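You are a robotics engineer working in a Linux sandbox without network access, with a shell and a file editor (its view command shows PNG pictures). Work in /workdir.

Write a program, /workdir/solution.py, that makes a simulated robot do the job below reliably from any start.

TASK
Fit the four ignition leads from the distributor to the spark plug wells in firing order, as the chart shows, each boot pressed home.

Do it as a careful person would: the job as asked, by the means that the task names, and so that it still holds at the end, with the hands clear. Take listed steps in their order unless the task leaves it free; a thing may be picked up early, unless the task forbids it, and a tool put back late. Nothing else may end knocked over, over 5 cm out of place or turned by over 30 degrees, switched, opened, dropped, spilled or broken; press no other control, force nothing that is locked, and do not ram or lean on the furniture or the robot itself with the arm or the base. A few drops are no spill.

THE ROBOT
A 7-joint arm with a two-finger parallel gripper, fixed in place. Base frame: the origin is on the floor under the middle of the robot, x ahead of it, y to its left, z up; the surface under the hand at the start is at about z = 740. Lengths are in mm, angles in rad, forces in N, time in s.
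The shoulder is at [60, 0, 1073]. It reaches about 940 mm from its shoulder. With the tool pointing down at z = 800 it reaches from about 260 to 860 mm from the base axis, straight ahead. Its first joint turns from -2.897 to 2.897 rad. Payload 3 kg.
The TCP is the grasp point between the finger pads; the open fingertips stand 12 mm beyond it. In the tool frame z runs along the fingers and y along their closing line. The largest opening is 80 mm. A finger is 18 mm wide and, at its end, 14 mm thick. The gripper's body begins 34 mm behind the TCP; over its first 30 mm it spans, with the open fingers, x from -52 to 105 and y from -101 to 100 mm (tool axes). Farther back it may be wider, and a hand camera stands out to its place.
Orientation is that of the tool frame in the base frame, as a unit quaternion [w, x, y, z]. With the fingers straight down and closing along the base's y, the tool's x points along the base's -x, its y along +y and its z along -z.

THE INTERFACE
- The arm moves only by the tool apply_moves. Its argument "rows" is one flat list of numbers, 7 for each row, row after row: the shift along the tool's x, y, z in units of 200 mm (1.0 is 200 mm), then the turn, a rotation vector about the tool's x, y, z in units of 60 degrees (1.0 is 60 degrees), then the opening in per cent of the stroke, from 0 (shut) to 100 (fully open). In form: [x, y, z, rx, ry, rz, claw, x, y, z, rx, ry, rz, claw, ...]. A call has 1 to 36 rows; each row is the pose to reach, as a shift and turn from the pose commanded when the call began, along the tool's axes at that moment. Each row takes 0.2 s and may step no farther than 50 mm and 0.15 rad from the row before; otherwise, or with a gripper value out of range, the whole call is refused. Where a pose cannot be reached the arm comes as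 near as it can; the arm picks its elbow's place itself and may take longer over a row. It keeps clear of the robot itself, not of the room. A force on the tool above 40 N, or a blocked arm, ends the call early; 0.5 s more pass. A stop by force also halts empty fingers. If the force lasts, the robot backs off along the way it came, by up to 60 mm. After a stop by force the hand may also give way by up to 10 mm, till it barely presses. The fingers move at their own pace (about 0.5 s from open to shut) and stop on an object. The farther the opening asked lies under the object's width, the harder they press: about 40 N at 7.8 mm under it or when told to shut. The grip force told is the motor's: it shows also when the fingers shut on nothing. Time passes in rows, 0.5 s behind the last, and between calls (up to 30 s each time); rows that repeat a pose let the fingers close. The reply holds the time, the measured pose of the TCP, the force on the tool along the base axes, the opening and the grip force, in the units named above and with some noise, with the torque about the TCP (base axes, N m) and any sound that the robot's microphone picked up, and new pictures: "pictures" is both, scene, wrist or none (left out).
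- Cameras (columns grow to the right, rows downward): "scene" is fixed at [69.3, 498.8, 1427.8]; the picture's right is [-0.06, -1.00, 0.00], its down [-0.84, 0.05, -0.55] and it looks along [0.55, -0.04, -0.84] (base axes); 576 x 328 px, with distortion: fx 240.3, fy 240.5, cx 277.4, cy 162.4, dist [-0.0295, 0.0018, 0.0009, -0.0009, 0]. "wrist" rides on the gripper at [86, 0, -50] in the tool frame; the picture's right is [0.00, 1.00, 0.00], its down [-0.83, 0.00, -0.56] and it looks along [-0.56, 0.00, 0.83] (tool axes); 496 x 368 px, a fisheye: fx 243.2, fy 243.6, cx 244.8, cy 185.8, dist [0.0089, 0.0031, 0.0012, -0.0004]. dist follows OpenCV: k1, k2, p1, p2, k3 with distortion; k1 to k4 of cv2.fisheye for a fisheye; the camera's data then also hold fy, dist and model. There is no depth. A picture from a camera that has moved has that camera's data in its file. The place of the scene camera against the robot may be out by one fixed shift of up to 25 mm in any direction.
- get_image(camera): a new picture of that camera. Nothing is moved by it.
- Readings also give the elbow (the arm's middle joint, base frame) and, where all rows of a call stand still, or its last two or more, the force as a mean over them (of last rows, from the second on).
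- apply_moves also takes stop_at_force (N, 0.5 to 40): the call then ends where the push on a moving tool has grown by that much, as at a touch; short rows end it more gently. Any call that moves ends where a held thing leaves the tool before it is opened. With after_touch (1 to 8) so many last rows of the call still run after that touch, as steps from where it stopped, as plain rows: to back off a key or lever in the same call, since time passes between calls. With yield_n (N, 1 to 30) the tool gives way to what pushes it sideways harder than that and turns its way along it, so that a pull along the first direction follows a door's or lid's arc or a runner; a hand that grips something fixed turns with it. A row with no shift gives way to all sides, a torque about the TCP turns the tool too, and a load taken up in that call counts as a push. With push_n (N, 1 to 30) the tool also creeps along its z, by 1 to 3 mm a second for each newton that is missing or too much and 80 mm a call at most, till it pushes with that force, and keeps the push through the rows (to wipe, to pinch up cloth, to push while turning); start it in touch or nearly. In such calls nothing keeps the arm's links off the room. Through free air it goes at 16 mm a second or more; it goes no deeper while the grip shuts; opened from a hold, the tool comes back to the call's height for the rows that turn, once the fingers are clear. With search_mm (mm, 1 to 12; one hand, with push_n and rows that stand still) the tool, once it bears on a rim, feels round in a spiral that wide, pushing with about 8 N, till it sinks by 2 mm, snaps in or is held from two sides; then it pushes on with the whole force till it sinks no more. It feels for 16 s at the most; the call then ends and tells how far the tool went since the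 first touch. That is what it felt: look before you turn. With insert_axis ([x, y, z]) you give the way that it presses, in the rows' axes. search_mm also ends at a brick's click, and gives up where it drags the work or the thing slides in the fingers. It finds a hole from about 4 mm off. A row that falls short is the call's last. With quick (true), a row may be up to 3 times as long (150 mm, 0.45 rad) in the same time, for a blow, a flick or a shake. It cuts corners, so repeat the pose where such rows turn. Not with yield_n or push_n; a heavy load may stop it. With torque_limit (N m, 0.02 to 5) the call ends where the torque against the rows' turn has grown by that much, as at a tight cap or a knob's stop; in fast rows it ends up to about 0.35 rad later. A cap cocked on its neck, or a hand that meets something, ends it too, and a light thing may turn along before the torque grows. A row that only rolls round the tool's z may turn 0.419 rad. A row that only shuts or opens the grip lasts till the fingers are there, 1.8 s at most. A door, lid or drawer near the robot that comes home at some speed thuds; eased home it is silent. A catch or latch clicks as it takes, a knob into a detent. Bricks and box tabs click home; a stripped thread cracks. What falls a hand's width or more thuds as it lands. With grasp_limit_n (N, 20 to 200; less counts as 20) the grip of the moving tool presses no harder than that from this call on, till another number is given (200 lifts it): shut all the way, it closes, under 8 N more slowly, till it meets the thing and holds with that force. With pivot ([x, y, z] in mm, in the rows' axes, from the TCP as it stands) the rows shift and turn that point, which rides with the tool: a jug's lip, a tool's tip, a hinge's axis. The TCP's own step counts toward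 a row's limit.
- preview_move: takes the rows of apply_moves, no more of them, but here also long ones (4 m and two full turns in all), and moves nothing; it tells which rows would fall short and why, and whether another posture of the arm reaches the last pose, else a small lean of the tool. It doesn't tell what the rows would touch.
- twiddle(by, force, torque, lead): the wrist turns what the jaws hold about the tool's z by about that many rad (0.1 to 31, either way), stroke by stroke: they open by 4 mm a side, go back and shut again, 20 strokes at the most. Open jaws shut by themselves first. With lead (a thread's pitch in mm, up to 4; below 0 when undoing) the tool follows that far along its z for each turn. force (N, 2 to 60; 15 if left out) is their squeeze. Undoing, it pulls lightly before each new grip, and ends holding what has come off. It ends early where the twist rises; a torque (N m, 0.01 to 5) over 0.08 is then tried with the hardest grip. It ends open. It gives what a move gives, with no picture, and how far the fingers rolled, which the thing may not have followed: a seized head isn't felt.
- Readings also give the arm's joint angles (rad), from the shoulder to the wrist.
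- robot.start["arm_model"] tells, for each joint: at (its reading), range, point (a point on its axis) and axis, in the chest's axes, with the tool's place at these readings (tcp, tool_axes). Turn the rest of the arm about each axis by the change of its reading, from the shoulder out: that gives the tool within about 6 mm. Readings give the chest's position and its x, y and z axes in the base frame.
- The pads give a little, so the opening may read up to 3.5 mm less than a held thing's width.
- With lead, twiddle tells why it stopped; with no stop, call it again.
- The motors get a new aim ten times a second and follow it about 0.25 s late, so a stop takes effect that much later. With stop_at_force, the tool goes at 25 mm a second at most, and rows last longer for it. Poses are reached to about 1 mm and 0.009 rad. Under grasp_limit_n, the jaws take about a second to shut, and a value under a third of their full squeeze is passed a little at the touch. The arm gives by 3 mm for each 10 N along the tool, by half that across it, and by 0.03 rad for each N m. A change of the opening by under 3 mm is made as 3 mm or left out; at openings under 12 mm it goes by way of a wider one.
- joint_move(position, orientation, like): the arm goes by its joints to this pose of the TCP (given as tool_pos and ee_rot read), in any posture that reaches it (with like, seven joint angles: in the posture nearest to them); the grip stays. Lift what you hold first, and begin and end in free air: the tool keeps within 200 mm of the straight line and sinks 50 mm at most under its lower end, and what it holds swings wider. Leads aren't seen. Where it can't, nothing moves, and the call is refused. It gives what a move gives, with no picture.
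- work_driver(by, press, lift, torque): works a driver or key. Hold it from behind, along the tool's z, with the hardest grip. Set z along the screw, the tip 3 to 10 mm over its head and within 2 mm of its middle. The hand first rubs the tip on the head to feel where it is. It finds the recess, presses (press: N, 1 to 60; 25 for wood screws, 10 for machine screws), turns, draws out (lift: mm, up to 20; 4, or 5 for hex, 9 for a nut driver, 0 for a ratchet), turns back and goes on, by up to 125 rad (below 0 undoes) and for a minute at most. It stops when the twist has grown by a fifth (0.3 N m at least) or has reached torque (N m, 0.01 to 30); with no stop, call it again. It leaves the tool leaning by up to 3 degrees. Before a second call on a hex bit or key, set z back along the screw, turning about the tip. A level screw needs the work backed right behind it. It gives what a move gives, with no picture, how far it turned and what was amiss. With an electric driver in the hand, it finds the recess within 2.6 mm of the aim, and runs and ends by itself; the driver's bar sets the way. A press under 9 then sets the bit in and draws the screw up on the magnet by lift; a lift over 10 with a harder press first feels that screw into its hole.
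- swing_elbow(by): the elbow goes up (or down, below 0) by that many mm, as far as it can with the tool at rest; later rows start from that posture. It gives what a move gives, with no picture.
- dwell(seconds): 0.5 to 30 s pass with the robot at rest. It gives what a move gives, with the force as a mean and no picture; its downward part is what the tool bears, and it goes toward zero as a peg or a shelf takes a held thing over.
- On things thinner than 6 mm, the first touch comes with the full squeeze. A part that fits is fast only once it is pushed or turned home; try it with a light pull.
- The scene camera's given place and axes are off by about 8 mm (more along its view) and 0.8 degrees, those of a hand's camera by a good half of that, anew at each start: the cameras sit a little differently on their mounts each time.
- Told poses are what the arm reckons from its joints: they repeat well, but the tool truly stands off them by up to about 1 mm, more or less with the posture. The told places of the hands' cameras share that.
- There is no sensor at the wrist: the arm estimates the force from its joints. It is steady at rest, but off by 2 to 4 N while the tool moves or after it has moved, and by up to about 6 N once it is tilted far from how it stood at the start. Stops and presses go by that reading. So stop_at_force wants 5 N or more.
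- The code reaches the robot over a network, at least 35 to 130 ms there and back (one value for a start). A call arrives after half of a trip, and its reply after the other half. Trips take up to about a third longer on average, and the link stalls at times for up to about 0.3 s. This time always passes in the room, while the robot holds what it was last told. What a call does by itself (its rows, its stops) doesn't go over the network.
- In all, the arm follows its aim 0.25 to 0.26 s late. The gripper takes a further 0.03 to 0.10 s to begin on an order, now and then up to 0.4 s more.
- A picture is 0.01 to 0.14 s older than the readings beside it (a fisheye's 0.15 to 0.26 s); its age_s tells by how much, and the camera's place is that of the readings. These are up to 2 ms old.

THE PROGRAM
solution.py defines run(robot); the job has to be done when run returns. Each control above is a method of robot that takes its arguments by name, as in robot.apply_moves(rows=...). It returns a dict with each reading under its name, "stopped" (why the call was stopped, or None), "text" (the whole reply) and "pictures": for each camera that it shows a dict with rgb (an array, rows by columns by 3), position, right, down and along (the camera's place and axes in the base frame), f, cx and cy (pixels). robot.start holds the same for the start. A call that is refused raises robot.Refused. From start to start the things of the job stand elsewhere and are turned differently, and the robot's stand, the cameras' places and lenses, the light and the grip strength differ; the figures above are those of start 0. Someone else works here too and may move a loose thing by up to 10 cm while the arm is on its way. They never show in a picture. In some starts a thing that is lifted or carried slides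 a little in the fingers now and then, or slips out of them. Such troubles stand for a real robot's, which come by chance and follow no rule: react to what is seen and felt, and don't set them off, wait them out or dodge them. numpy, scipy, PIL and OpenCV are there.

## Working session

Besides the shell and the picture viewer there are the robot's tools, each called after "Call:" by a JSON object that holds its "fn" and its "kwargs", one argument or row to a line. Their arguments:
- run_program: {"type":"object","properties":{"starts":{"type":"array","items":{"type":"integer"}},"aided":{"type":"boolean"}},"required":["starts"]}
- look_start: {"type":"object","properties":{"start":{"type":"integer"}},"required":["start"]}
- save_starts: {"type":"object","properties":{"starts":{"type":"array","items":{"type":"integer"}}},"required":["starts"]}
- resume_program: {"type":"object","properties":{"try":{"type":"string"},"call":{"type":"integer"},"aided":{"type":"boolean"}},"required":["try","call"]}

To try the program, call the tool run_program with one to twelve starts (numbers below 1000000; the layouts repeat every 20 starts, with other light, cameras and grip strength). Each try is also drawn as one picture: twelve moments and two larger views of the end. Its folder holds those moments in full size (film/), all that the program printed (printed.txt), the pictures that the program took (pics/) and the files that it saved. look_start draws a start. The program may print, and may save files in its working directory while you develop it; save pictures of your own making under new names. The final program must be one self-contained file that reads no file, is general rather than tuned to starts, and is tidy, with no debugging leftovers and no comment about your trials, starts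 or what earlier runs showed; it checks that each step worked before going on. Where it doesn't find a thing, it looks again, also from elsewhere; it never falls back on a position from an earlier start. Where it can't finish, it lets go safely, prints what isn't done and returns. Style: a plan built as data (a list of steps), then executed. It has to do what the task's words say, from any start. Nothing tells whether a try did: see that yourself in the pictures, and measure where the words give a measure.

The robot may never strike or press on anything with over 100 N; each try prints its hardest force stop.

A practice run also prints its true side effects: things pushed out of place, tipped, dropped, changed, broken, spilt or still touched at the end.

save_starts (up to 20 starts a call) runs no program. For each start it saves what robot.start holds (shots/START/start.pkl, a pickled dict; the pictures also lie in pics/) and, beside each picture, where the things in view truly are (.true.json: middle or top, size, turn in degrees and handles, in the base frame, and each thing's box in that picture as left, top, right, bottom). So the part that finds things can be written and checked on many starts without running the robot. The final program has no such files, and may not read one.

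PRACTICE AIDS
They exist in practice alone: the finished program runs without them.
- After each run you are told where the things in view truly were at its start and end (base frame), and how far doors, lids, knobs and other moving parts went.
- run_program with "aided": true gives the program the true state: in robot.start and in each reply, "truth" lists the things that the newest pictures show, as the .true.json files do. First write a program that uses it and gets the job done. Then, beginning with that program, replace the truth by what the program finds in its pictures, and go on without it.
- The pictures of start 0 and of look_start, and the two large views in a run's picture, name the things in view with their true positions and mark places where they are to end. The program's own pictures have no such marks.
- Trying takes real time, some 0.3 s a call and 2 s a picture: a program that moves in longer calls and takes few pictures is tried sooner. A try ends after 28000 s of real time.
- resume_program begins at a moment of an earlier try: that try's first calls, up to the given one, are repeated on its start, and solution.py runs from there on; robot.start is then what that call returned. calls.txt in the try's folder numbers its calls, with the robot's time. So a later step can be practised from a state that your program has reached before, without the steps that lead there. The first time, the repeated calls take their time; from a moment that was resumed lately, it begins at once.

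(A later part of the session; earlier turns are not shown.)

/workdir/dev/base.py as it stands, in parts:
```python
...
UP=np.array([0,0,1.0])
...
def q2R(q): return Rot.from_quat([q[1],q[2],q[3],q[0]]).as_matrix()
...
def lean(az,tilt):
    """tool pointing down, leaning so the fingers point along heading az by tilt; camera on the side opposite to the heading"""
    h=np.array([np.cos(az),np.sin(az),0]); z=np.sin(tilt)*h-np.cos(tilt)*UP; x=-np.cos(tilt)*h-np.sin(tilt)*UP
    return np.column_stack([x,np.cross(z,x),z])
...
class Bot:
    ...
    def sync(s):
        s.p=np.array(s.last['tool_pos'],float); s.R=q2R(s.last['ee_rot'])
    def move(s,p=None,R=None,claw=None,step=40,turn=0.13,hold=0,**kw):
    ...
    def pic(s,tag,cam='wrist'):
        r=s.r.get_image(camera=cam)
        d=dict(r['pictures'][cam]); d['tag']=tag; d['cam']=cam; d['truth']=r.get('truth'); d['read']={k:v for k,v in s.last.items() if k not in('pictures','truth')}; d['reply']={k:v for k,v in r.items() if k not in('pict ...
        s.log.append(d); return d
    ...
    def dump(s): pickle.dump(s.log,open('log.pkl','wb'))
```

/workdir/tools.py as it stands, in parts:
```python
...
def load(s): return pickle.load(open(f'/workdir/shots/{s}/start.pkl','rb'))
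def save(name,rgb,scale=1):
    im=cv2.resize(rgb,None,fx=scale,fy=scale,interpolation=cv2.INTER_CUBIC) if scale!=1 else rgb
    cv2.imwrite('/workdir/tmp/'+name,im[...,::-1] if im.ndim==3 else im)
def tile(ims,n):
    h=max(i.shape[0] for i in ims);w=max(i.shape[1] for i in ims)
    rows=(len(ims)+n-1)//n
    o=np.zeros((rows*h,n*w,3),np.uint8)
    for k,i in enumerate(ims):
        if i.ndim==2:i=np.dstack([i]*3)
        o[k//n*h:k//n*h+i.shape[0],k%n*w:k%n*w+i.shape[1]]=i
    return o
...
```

View /workdir/tmp/a.png

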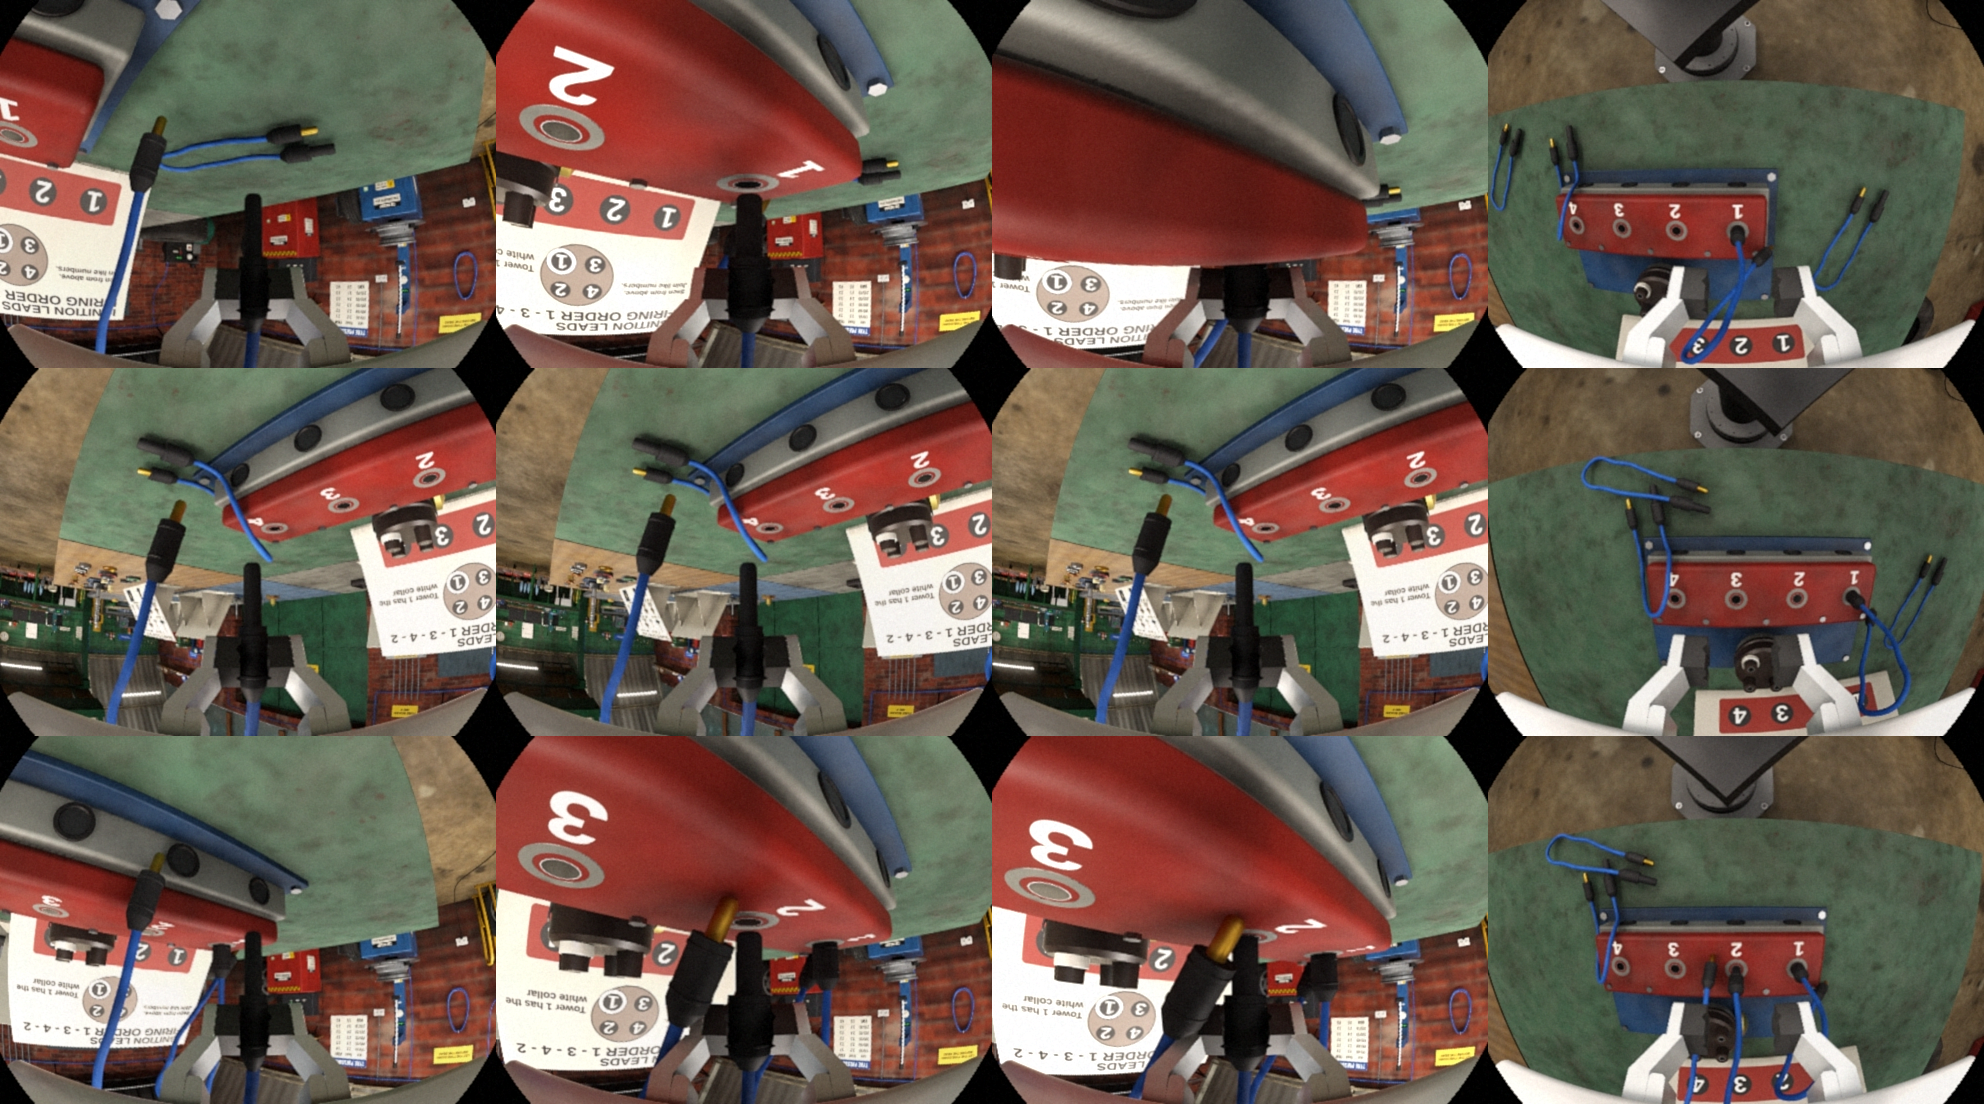

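View /workdir/tmp/b.png

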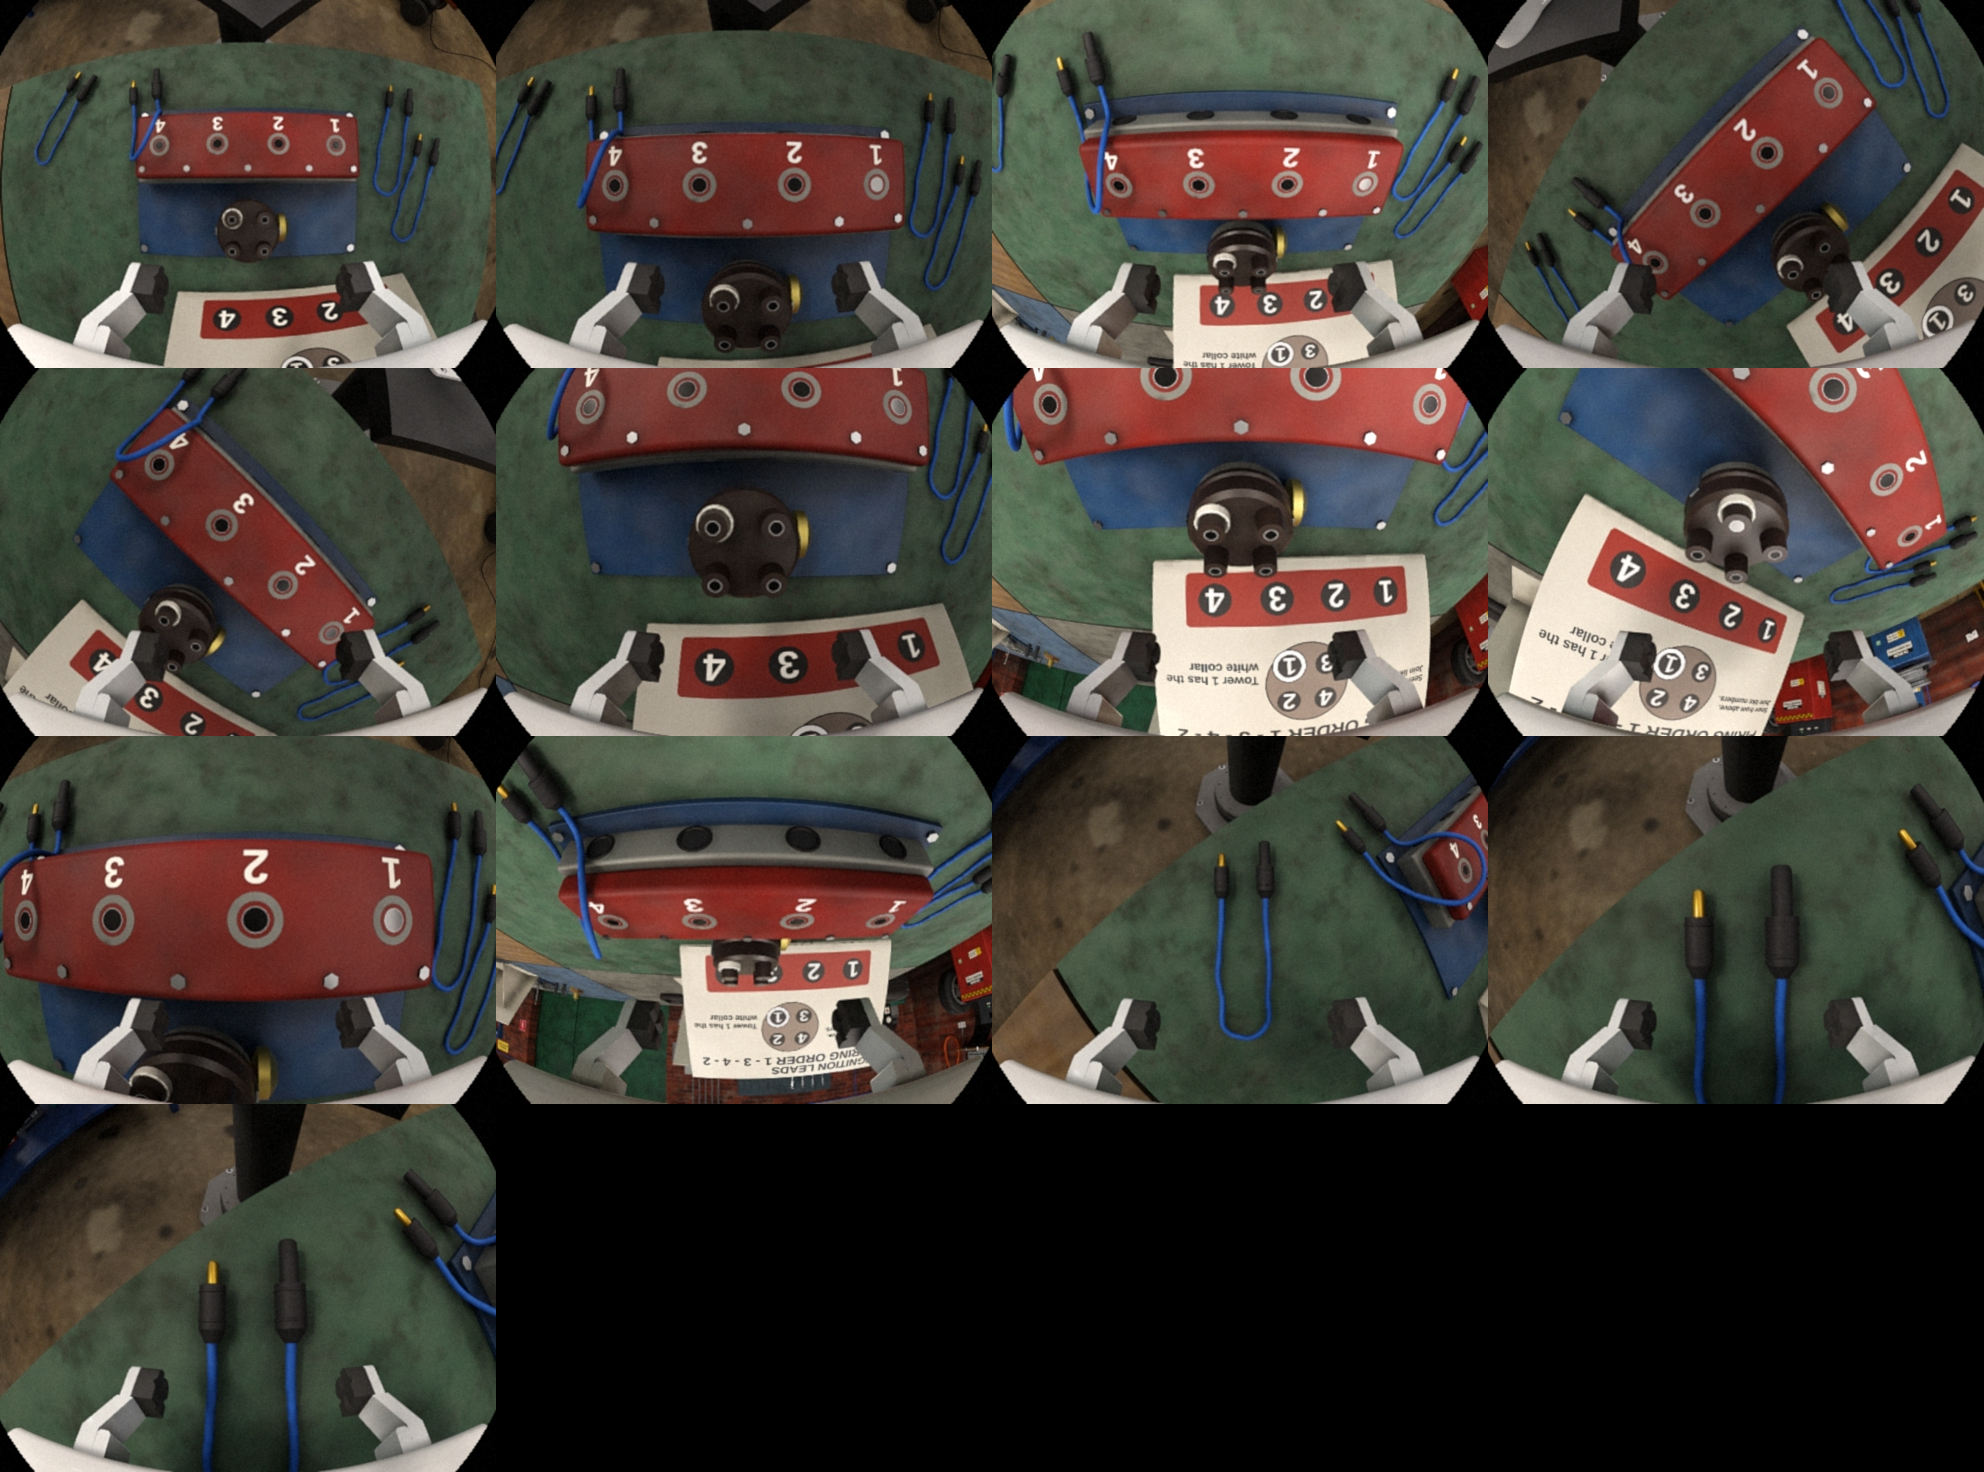

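```bash
cd /workdir && grep -E "^move" runs/005_start0/printed.txt | cut -c1-210 | sed -e 's/stopped in row.*got//' | head -44; grep -E "^\{" runs/005_start0/printed.txt | cut -c1-900 | head -2; python -c "
from tools import *
for s in range(20):
    d=load(s); z=[]
    for c in('scene','wrist'):
        z+=[t['centre'][2] for t in json.load(open(f'shots/{s}/pics/000_{c}.true.json'))['things'] if 'boot' in t['name']]
    print(s,d['chest position'],d['tool_pos'],d['ee_rot'],sorted(set(z)))
print(load(0)['arm_model'])
"
```

```text
move [  68.  520. 1020.] err [-1.1  0.   0.6] 0.007 None F [-1.1, -0.4, 1.1] w 33.9 0.0 q [0.742, 0.119, 0.742, 2.073, 0.22, 1.197, 0.866] t 3.4
move [ 68. 520. 856.] err [-0.6  0.3  0. ] 0.004 None F [-0.2, 0.4, 0.3] w 33.9 0.2 q [0.761, 0.702, 0.651, 1.89, 0.25, 1.278, 0.74] t 5.0
move [ 68. 520. 768.] err [-0.1 -0.1 -0.4] 0.004 None F [-0.6, -1.8, 0.0] w 33.9 0.0 q [0.824, 0.883, 0.576, 1.836, 0.188, 1.161, 0.703] t 6.3
move [ 68. 520. 756.] err [ 0.  -0.1  0.4] 0.002 None F [-0.7, -1.6, -0.2] w 33.9 0.0 q [0.833, 0.908, 0.565, 1.826, 0.182, 1.147, 0.7] t 7.5
move [ 68. 520. 756.] err [ 0.1 -0.1  0.4] 0.002 None F [-0.6, -1.1, -0.2] w 11.3 40.7 q [0.833, 0.908, 0.565, 1.826, 0.182, 1.147, 0.7] t 9.0
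move [ 68. 520. 856.] err [-0.7 -0.3  0.1] 0.002 None F [0.1, -0.8, -0.7] w 11.3 40.2 q [0.764, 0.696, 0.646, 1.894, 0.253, 1.276, 0.738] t 10.2
move [145. 484. 980.] err [-0.   0.2  0.3] 0.005 None F [-0.7, -1.2, -0.5] w 11.3 40.8 q [0.611, -0.063, 0.785, 2.375, 0.054, 0.813, -0.211] t 13.8
move [145. 484. 980.] err [-0.4 -0.3 -0.2] 0.003 None F [0.2, 0.7, -0.2] w 11.3 40.8 q [1.115, -0.089, 0.454, 2.532, 1.803, 0.033, -1.778] t 17.0
move [145. 484. 875.] err [-0.  -0.4  0.6] 0.003 None F [-0.2, 0.0, -0.8] w 11.3 39.6 q [1.176, 0.204, 0.257, 2.372, 2.721, 0.127, -2.866] t 19.0
move [263. 443. 870.] err [-0.1 -0.5  0. ] 0.002 None F [0.2, 1.0, -1.1] w 15.6 40.5 q [0.913, 0.182, 0.271, 2.459, 2.159, 0.255, -2.512] t 21.7
move [263. 443. 862.] err [-0.1  0.  -0.1] 0.003 None F [0.4, 1.0, -0.2] w 17.9 40.1 q [0.918, 0.206, 0.258, 2.449, 2.196, 0.26, -2.557] t 23.1
move [263. 443. 832.] err [0.4 0.5 6.2] 0.007 None F [-0.6, -0.3, 15.0] w 17.9 40.1 q [0.937, 0.274, 0.22, 2.423, 2.293, 0.297, -2.684] t 26.8
move [263. 443. 820.] err [-0.   0.2  7.2] 0.015 None F [-2.2, -1.9, 34.3] w 17.9 39.8 q [0.951, 0.302, 0.197, 2.414, 2.342, 0.319, -2.744] t 31.1
move [263. 444. 828.] err [0. 0. 0.] 0.003 None F [-0.9, 0.1, 0.5] w 28.9 0.1 q [0.951, 0.3, 0.195, 2.417, 2.344, 0.321, -2.744] t 33.2
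move [263. 379. 904.] err [ -0.5   0.9 -12.2] 0.022 None F [-0.3, 0.4, 0.3] w 28.9 0.0 q [0.89, -0.024, 0.236, 2.667, 2.03, 0.312, -2.4] t 35.0
move [ 262.  380. 1012.] err [ 0.9 -0.9  0.4] 0.005 None F [-1.2, -0.7, -1.4] w 28.9 0.1 q [0.876, -0.419, 0.246, 2.789, 1.3, 0.382, -1.59] t 36.6
move [ 215.  403. 1024.] err [ 1.5 -0.4  0.8] 0.002 None F [-0.5, -0.7, 1.0] w 28.9 0.1 q [0.34, -0.14, 0.787, 2.264, 0.213, 1.319, 0.234] t 39.7
move [ 491.   49. 1020.] err [ 0.3 -0.1 -1.1] 0.005 None F [-1.1, 0.2, -0.7] w 33.9 0.0 q [-0.117, -0.073, 0.232, 2.246, 0.003, 1.318, -0.049] t 43.7
move [491.  49. 856.] err [-0.5  0.2 -1.3] 0.01 None F [0.1, 0.0, 0.7] w 33.9 0.1 q [-0.099, 0.55, 0.241, 1.929, -0.113, 1.564, 0.063] t 45.5
move [491.  49. 768.] err [-1.2 -0.6 -1. ] 0.008 None F [0.2, 0.3, 0.6] w 33.9 0.0 q [-0.079, 0.731, 0.209, 1.892, -0.147, 1.419, 0.079] t 47.5
move [491.  49. 756.] err [-0.6 -0.7 -0.1] 0.005 None F [-0.1, 0.3, 2.6] w 33.9 0.0 q [-0.077, 0.756, 0.206, 1.883, -0.15, 1.398, 0.08] t 48.7
move [491.  49. 756.] err [-0.4 -0.5 -0.3] 0.007 None F [-0.7, 0.7, 3.5] w 11.3 39.9 q [-0.077, 0.754, 0.206, 1.887, -0.15, 1.393, 0.08] t 50.1
move [491.  49. 856.] err [-0.6 -0.6 -0.3] 0.006 None F [-1.4, -0.7, -1.1] w 11.3 40.2 q [-0.091, 0.541, 0.229, 1.937, -0.108, 1.555, 0.056] t 51.4
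move [294. 250. 980.] err [ 0.3 -1.  -0.2] 0.01 None F [0.0, -0.4, -1.1] w 11.3 40.0 q [0.257, -0.604, 0.602, 2.82, 0.44, 0.885, 0.483] t 54.9
move [294. 250. 980.] err [ 0.4 -0.9  0. ] 0.005 None F [-0.5, -1.7, -0.1] w 11.3 40.1 q [0.778, -0.648, 0.169, 3.033, -1.009, 0.529, 1.78] t 58.8
move [294. 250. 875.] err [ 0.7 -1.  53.3] 0.006 None F [-0.3, -1.0, -0.1] w 11.3 40.1 q [0.487, -0.473, 0.424, 3.009, -1.26, 0.361, 2.077] t 60.4
move [372. 335. 870.] err [-77.3 -84.8  59.1] 0.005 None F [0.6, -2.3, -0.1] w 11.3 40.0 q [0.489, -0.469, 0.426, 3.005, -1.26, 0.363, 2.079] t 61.6
move [372. 335. 862.] err [-77.2 -84.8  67.1] 0.005 None F [0.6, -2.3, -0.2] w 11.3 40.2 q [0.489, -0.469, 0.426, 3.005, -1.26, 0.363, 2.079] t 62.6
move [372. 335. 832.] err [-77.2 -84.8  97.1] 0.005 None F [0.6, -2.1, -0.1] w 11.3 39.6 q [0.489, -0.469, 0.426, 3.005, -1.26, 0.363, 2.079] t 63.6
move [372. 335. 820.] err [-77.2 -84.8 108.1] 0.005 None F [0.5, -2.2, -0.2] w 11.3 40.1 q [0.489, -0.469, 0.426, 3.005, -1.26, 0.363, 2.079] t 64.4
move [295. 250. 929.] err [0. 0. 0.] 0.0 None F [0.6, -2.2, 0.2] w 28.5 0.1 q [0.489, -0.469, 0.426, 3.005, -1.26, 0.363, 2.079] t 66.2
move [ 230.  250. 1005.] err [ 64.3   0.  -76.6] 0.0 None F [0.7, -2.3, 0.3] w 28.5 0.2 q [0.489, -0.469, 0.426, 3.005, -1.26, 0.363, 2.079] t 67.0
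move [ 295.  250. 1049.] err [ 0.4 -0.1 -0.6] 0.005 None F [0.3, -1.5, 0.9] w 28.5 0.1 q [0.93, -0.826, 0.073, 2.978, -0.803, 0.742, 1.534] t 68.4
move [ 331.  287. 1024.] err [ 0.7  0.8 -0.3] 0.003 None F [-0.6, 0.2, 0.5] w 28.5 0.1 q [1.395, -0.225, -0.564, 2.365, -0.096, 1.319, 0.117] t 71.4
move [  94.  626. 1020.] err [-1.1  0.8 -0.3] 0.007 None F [-0.1, -0.1, 0.0] w 33.5 0.0 q [1.658, 0.41, -0.267, 1.634, 0.407, 1.34, 0.843] t 74.6
move [ 94. 626. 856.] err [-0.6 -0.6 -0.4] 0.003 None F [0.7, -0.8, 0.5] w 33.5 0.0 q [1.415, 0.857, -0.131, 1.393, 0.73, 1.578, 0.62] t 76.3
move [ 94. 626. 768.] err [-0.5 -0.4 -0.7] 0.004 None F [-1.0, -0.8, 0.5] w 33.5 0.0 q [1.415, 1.035, -0.127, 1.307, 0.752, 1.506, 0.562] t 77.6
move [ 94. 626. 756.] err [-0.7  0.2 -0.1] 0.001 None F [-0.8, -0.3, 1.6] w 33.5 0.1 q [1.414, 1.059, -0.122, 1.293, 0.75, 1.494, 0.559] t 78.9
move [ 94. 626. 756.] err [-0.4 -0.8 -0.1] 0.003 None F [-0.9, -1.0, 0.9] w 11.3 40.5 q [1.415, 1.054, -0.124, 1.3, 0.75, 1.489, 0.557] t 80.3
move [ 94. 626. 856.] err [-0.6 -0.5 -0.5] 0.002 None F [-1.1, -0.2, 0.6] w 11.3 39.9 q [1.428, 0.86, -0.147, 1.388, 0.737, 1.583, 0.616] t 81.5
move [236. 308. 980.] err [-0.3 -0.   0. ] 0.004 None F [0.3, -1.1, -0.9] w 11.3 39.3 q [1.384, -0.492, -0.354, 2.793, -0.227, 0.829, -0.347] t 85.3
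move [236. 308. 980.] err [ 0.1 -0.  -0.4] 0.011 None F [-1.6, -0.4, -0.6] w 11.3 40.1 q [0.764, -0.635, 0.351, 3.014, 1.463, 0.487, -1.726] t 90.0
move [236. 308. 875.] err [-0.2  0.1 -0.7] 0.005 None F [-1.1, 0.2, -0.3] w 11.3 40.1 q [0.667, -0.171, 0.41, 2.889, 2.119, 0.438, -2.52] t 92.0
move [321. 385. 870.] err [-0.2 -0.1 -0.7] 0.005 None F [-1.3, 0.4, 0.0] w 15.2 40.6 q [0.609, 0.131, 0.37, 2.552, 1.925, 0.356, -2.457] t 94.5
{'stopped': None, 'text': "would fall short: row 3 (row 3: the arm would meet the robot's body; short by 622.0 mm and 0.0 rad; no clear posture reaches the last pose from here)", 'would fall short': "row 3 (row 3: the arm would meet the robot's body; short by 622.0 mm and 0.0 rad; no clear posture reaches the last pose from here)", 'truth': [{'name': 'ignition lead', 'centre': [193.0, 645.0, 744.0], 'corners': [[126.0, 590.0, 748.0], [262.0, 653.0, 743.0], [246.0, 690.0, 743.0], [108.0, 632.0, 749.0]], 'top_z': 749.0}, {'name': 'spark plug boot', 'centre': [80.0, 620.0, 749.0], 'size': [19.0, 19.0, 62.0], 'yaw': -66.0, 'tilt': 90, 'foot_top_z': [740.0, 759.0]}, {'name': 'distributor boot', 'centre': [105.0, 581.0, 748.0], 'size': [16.0, 16.0, 49.0], 'yaw': -67.0, 'tilt': 90, 'foot_top_z': [740.0, 756.0]}, {'name': 'ignition lead', 'centre': [172.0, 595.0, 962.0], 'corners': [[145.0, 499.
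{'stopped': None, 'text': 'would fall short: row 2, 3 (row 2: joint 4, 7 at its end (1 is at the shoulder); short by 2.0 mm and 0.785 rad; no clear posture reaches the last pose from here)', 'would fall short': 'row 2, 3 (row 2: joint 4, 7 at its end (1 is at the shoulder); short by 2.0 mm and 0.785 rad; no clear posture reaches the last pose from here)', 'truth': [{'name': 'ignition lead', 'centre': [193.0, 645.0, 744.0], 'corners': [[126.0, 590.0, 748.0], [262.0, 653.0, 743.0], [246.0, 690.0, 743.0], [108.0, 632.0, 749.0]], 'top_z': 749.0}, {'name': 'spark plug boot', 'centre': [80.0, 620.0, 749.0], 'size': [19.0, 19.0, 62.0], 'yaw': -66.0, 'tilt': 90, 'foot_top_z': [740.0, 759.0]}, {'name': 'distributor boot', 'centre': [105.0, 581.0, 748.0], 'size': [16.0, 16.0, 49.0], 'yaw': -67.0, 'tilt': 90, 'foot_top_z': [740.0, 756.0]}, {'name': 'ignition lead', 'centre': [290.0, 460.0, 919.0], 
0 [-0.0, 0.1, 1072.9] [397.7, 101.4, 1118.2] [0.0, 0.0, 1.0, 0.0] [748.0, 749.0, 750.0]
1 [0.1, 0.0, 1073.1] [89.0, 484.4, 1061.0] [0.0, 0.0, 1.0, 0.0] [748.0, 749.0, 757.0]
2 [-0.1, 0.0, 1072.9] [396.3, 326.0, 1072.0] [0.0, 0.0, 1.0, 0.0] [748.0, 749.0]
3 [-0.0, -0.1, 1072.9] [393.1, 398.8, 1025.8] [0.0, 0.0, 1.0, 0.0] [748.0, 749.0]
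4 [0.1, 0.2, 1072.8] [279.1, 434.0, 1040.1] [0.0, 0.0, 1.0, 0.0] [748.0, 749.0]
5 [0.1, 0.1, 1073.0] [422.1, 321.4, 1115.2] [0.0, 0.0, 1.0, 0.0] [748.0, 749.0]
6 [-0.0, -0.1, 1073.0] [434.8, -209.7, 1065.1] [0.0, 0.0, 1.0, 0.0] [748.0, 749.0]
7 [0.1, -0.1, 1072.9] [480.1, 204.9, 1072.3] [0.001, 0.001, 1.0, 0.0] [748.0, 749.0, 750.0]
8 [0.2, -0.1, 1072.9] [238.1, 434.3, 1074.8] [-0.001, 0.002, 1.0, 0.0] [748.0, 749.0]
9 [0.1, -0.0, 1072.8] [382.1, -117.3, 1113.1] [0.0, 0.001, 1.0, 0.0] [748.0, 749.0]
10 [0.0, 0.0, 1072.7] [376.9, 144.9, 1123.1] [-0.002, -0.001, 1.0, 0.0] [748.0, 749.0]
11 [-0.1, 0.2, 1072.9] [119.1, 410.4, 1071.6] [0.0, 0.0, 1.0, 0.002] [748.0, 749.0]
12 [-0.0, 0.0, 1072.9] [-36.0, 383.5, 1087.8] [0.0, 0.0, 1.0, 0.001] [748.0, 749.0, 750.0]
13 [0.0, 0.1, 1073.1] [401.3, 390.3, 1043.3] [0.0, 0.0, 1.0, 0.0] [748.0, 749.0]
14 [0.1, 0.1, 1073.1] [391.5, 123.6, 1124.6] [0.0, 0.0, 1.0, 0.0] [748.0, 749.0]
15 [0.1, -0.1, 1073.0] [402.2, 79.2, 1072.9] [-0.001, -0.001, 1.0, -0.001] [748.0, 749.0, 750.0]
16 [0.1, 0.0, 1073.0] [356.5, 431.8, 1049.0] [0.0, 0.0, 1.0, 0.0] [748.0, 749.0]
17 [-0.1, -0.0, 1072.9] [359.3, 344.1, 1049.1] [0.0, 0.0, 1.0, 0.0] [748.0, 749.0, 750.0]
18 [0.2, 0.1, 1072.9] [372.0, 311.4, 1054.2] [0.0, 0.0, 1.0, 0.0] [748.0, 749.0]
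19 [-0.0, 0.1, 1072.9] [374.6, 166.9, 1125.0] [0.0, -0.001, 1.0, 0.0] [748.0, 749.0, 753.0]
{'at': [0.25883, -0.64839, 0.0281, 2.55656, 0.01798, 1.2336, 0.27524], 'range': [[-2.86234, 2.86234], [-1.72788, 1.72788], [-2.86234, 2.86234], [0.10472, 3.03687], [-2.86234, 2.86234], [-0.57596, 3.12414], [-3.64774, 2.07694]], 'point': [[60.0, 0.0, 0.0], [60.0, 0.0, 0.0], [-124.5, -48.9, 251.9], [-61.5, -29.8, 301.7], [313.1, 77.6, 252.3], [313.1, 77.6, 252.3], [397.7, 101.5, 145.3]], 'axis': [[0.0, 0.0, 1.0], [-0.256, 0.9667, 0.0], [-0.5837, -0.1546, 0.7971], [-0.2775, 0.9606, -0.0169], [0.908, 0.2565, -0.3313], [-0.2719, 0.9623, 0.0], [-0.0004, -0.0002, -1.0]], 'slides': [False, False, False, False, False, False, False], 'tcp': [397.7, 101.5, 45.3], 'tool_axes': [[-1.0, -0.0001, 0.0004], [-0.0001, 1.0, -0.0002], [-0.0004, -0.0002, -1.0]]}
```

```bash
cd /workdir && cat > dev/e6.py <<'EOF'
def run(robot):
    b=Bot(robot); D=np.radians
    az=D(30); d=-np.array([np.cos(az),np.sin(az),0]); o=np.array([55,512,749.5])+3*d
    R=lean(az,D(-50)); g=o-18*d; g[2]=756.9; ot=R.T@(o-g); dt=R.T@d; tip=ot+28*dt
    T=np.array([263,451.5,809.5])
    def show(tag):
        r=b.last; p=np.array(r['tool_pos'])+q2R(r['ee_rot'])@tip
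        print('TR',tag,'tip',np.round(p-T,1),'ax',np.round(q2R(r['ee_rot'])@dt,3),'F',r.get('mean force',r['contact_force']),'M',r['moment'],r['gripper_width'],r['t'],(r['stopped'] or '')[:50],'SNAP' if 'heard' in r['text'] else '')
    def rel(dp,**kw):
        b.sync(); b.move(b.p+dp,**kw)
    R2=lean(D(90),D(46)); P=T
    b.move(P+[0,0,6]-R2@tip,R2,step=10,hold=1); b.sync(); b.move(P+[0,0,3]-R2@tip,R2,hold=2); show('hover'); b.pic('h')
    b.move(P+[0,0,-12]-R2@tip,R2,step=2,stop_at_force=7); show('in')
    for k in range(3):
        rel([0,0,-1.5],step=1,hold=2); show('press')
    b.last=robot.apply_moves(rows=[0,0,0,0,0,0,0]*10,push_n=10,yield_n=2,insert_axis=[float(x) for x in R2.T@-UP]); show('push10')
    b.last=robot.apply_moves(rows=[0,0,0,0,0,0,0]*10,push_n=20,yield_n=2,insert_axis=[float(x) for x in R2.T@-UP]); show('push20')
    b.last=robot.apply_moves(rows=[0,0,0,0,0,0,0]*10,push_n=28,yield_n=2,insert_axis=[float(x) for x in R2.T@-UP]); show('push28'); b.pic('h')
    b.dump()
EOF
cat dev/base.py dev/e6.py > solution.py
```

```text
(no output)
```

Call:
{"fn": "resume_program", "kwargs": {
  "try": "005_start0",
  "call": 16,
  "aided": true
}}

```text
start 0: the program ran to its end; ended at 39 s after 11 calls; force stops 0; side effects: ht lead b boot is still touched; picture: runs/007_start0/film.png
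truly, at the start (base frame, mm): ignition lead middle [193.0, 645.0, 744.0]; spark plug boot middle [80.0, 620.0, 749.0], turned -66.0 degrees; distributor boot middle [105.0, 581.0, 748.0], turned -67.0 degrees; ignition lead middle [165.0, 548.0, 744.0]; spark plug boot middle [55.0, 512.0, 749.0], turned -60.0 degrees; distributor boot middle [83.0, 475.0, 748.0], turned -60.0 degrees; ignition lead middle [439.0, 231.0, 789.0]; spark plug boot middle [376.0, 167.0, 750.0], turned -38.0 degrees; distributor boot middle [416.0, 143.0, 748.0], turned -38.0 degrees; ignition lead middle [591.0, 43.0, 744.0]; spark plug boot middle [476.0, 47.0, 749.0], turned -81.0 degrees; distributor boot middle [490.0, 3.0, 748.0], turned -81.0 degrees
truly, at the end (base frame, mm): ignition lead middle [193.0, 645.0, 744.0]; spark plug boot middle [80.0, 620.0, 749.0], turned -66.0 degrees; distributor boot middle [105.0, 581.0, 748.0], turned -67.0 degrees; ignition lead middle [297.0, 462.0, 924.0]; spark plug boot middle [263.0, 450.0, 827.0], turned 2.0 degrees; distributor boot middle [261.0, 496.0, 823.0], turned 8.0 degrees; ignition lead middle [591.0, 43.0, 744.0]; spark plug boot middle [476.0, 47.0, 749.0], turned -81.0 degrees; distributor boot middle [490.0, 3.0, 748.0], turned -81.0 degrees; firing order chart middle [516.0, 662.0, 873.0], turned -43.0 degrees
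 err [-0.4  0.4  0.2] 0.004 None F [0.6, 1.0, 0.1] w 17.6 40.6 q [0.906, 0.188, 0.22, 2.496, 2.33, 0.4, -2.724] t 22.7
move [263. 439. 857.] err [ 0.7 -0.5 -0.2] 0.004 None F [0.1, 0.8, 0.2] w 17.9 39.8 q [0.904, 0.195, 0.216, 2.494, 2.334, 0.405, -2.735] t 24.0
TR hover tip [ 0.8 -0.4  2.9] ax [ 0.003  0.107 -0.994] F [0.16, 0.77, 0.24] M [-0.3, 0.14, 0.18] 17.9 24.0  
move [263. 439. 842.] err [0.3 0.7 5.2] 0.004 stopped in row 8: the force on the tool changed by as much as was asked; the commanded pose now lies on the row's line, as far along as the tool got F [0.4, 0.8, 0.7] w 17.9 39.8 q [0.909, 0.227, 0.209, 2.482, 2.354, 0.414, -2.765] t 26.5
t: 26.5
tool_pos: [263.3, 440.0, 847.7]
ee_rot: [-0.276, 0.652, -0.65, -0.275]
contact_force: [0.4, 0.8, 0.7]
moment: [-0.03, -0.07, 0.26]
gripper_width: 17.9
finger_force: 39.8
joint angles: [0.909, 0.227, 0.209, 2.482, 2.354, 0.414, -2.765]
elbow: [139.1, 129.0, 1363.0]
joints allow a turn about the tool's z of: [5.76, -0.873]
chest position: [-0.0, 0.1, 1072.9]
chest axes: [[1.0, 0.0, 0.0], [0.0, 1.0, 0.0], [0.0, 0.0, 1.0]]
stopped in row 8: the force on the tool changed by as much as was asked; the commanded pose now lies on the row's line, as far along as the tool got
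TR in tip [ 0.4  0.6 -6.8] ax [ 0.002  0.102 -0.995] F [0.4, 0.8, 0.7] M [-0.03, -0.07, 0.26] 17.9 26.5 stopped in row 8: the force on the tool changed by 
move [263. 440. 846.] err [ 0.  -0.1  1.4] 0.005 None F [0.2, 2.4, 3.0] w 17.9 40.2 q [0.908, 0.227, 0.208, 2.484, 2.356, 0.417, -2.77] t 27.9
TR press tip [ 0.5  0.7 -6.8] ax [ 0.004  0.107 -0.994] F [0.23, 2.31, 3.09] M [0.01, -0.03, 0.27] 17.9 27.9  
move [263. 440. 846.] err [0.  0.  1.2] 0.002 None F [-0.4, 1.8, 7.9] w 17.9 39.8 q [0.908, 0.227, 0.208, 2.484, 2.356, 0.419, -2.772] t 29.3
TR press tip [ 0.4  0.7 -7.1] ax [ 0.003  0.108 -0.994] F [-0.32, 1.79, 8.12] M [-0.04, -0.02, 0.28] 17.9 29.3  
move [263. 440. 846.] err [0.2 0.2 1. ] 0.002 None F [-0.4, 2.1, 10.2] w 17.9 39.6 q [0.909, 0.23, 0.208, 2.482, 2.356, 0.417, -2.772] t 30.8
TR press tip [ 0.7  0.9 -7.6] ax [ 0.004  0.107 -0.994] F [-0.51, 1.73, 10.76] M [-0.13, 0.0, 0.3] 17.9 30.8  
TR push10 tip [ 0.6  1.2 -8.6] ax [ 0.005  0.102 -0.995] F [-0.3, 1.84, 9.21] M [-0.18, 0.0, 0.3] 17.9 33.4  
TR push20 tip [  0.5   2.2 -10. ] ax [ 0.004  0.11  -0.994] F [-1.59, 1.26, 17.96] M [-0.15, 0.01, 0.25] 17.9 36.1  
TR push28 tip [  0.    3.3 -13.1] ax [ 0.007  0.116 -0.993] F [-1.05, 1.46, 25.41] M [-0.02, 0.09, 0.25] 17.6 38.7
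```

```bash
cd /workdir && python -c "
from tools import *
save('a.png',tile([load(s)['pictures']['wrist']['rgb'] for s in range(20)],4))
"
```

```text
(no output)
```

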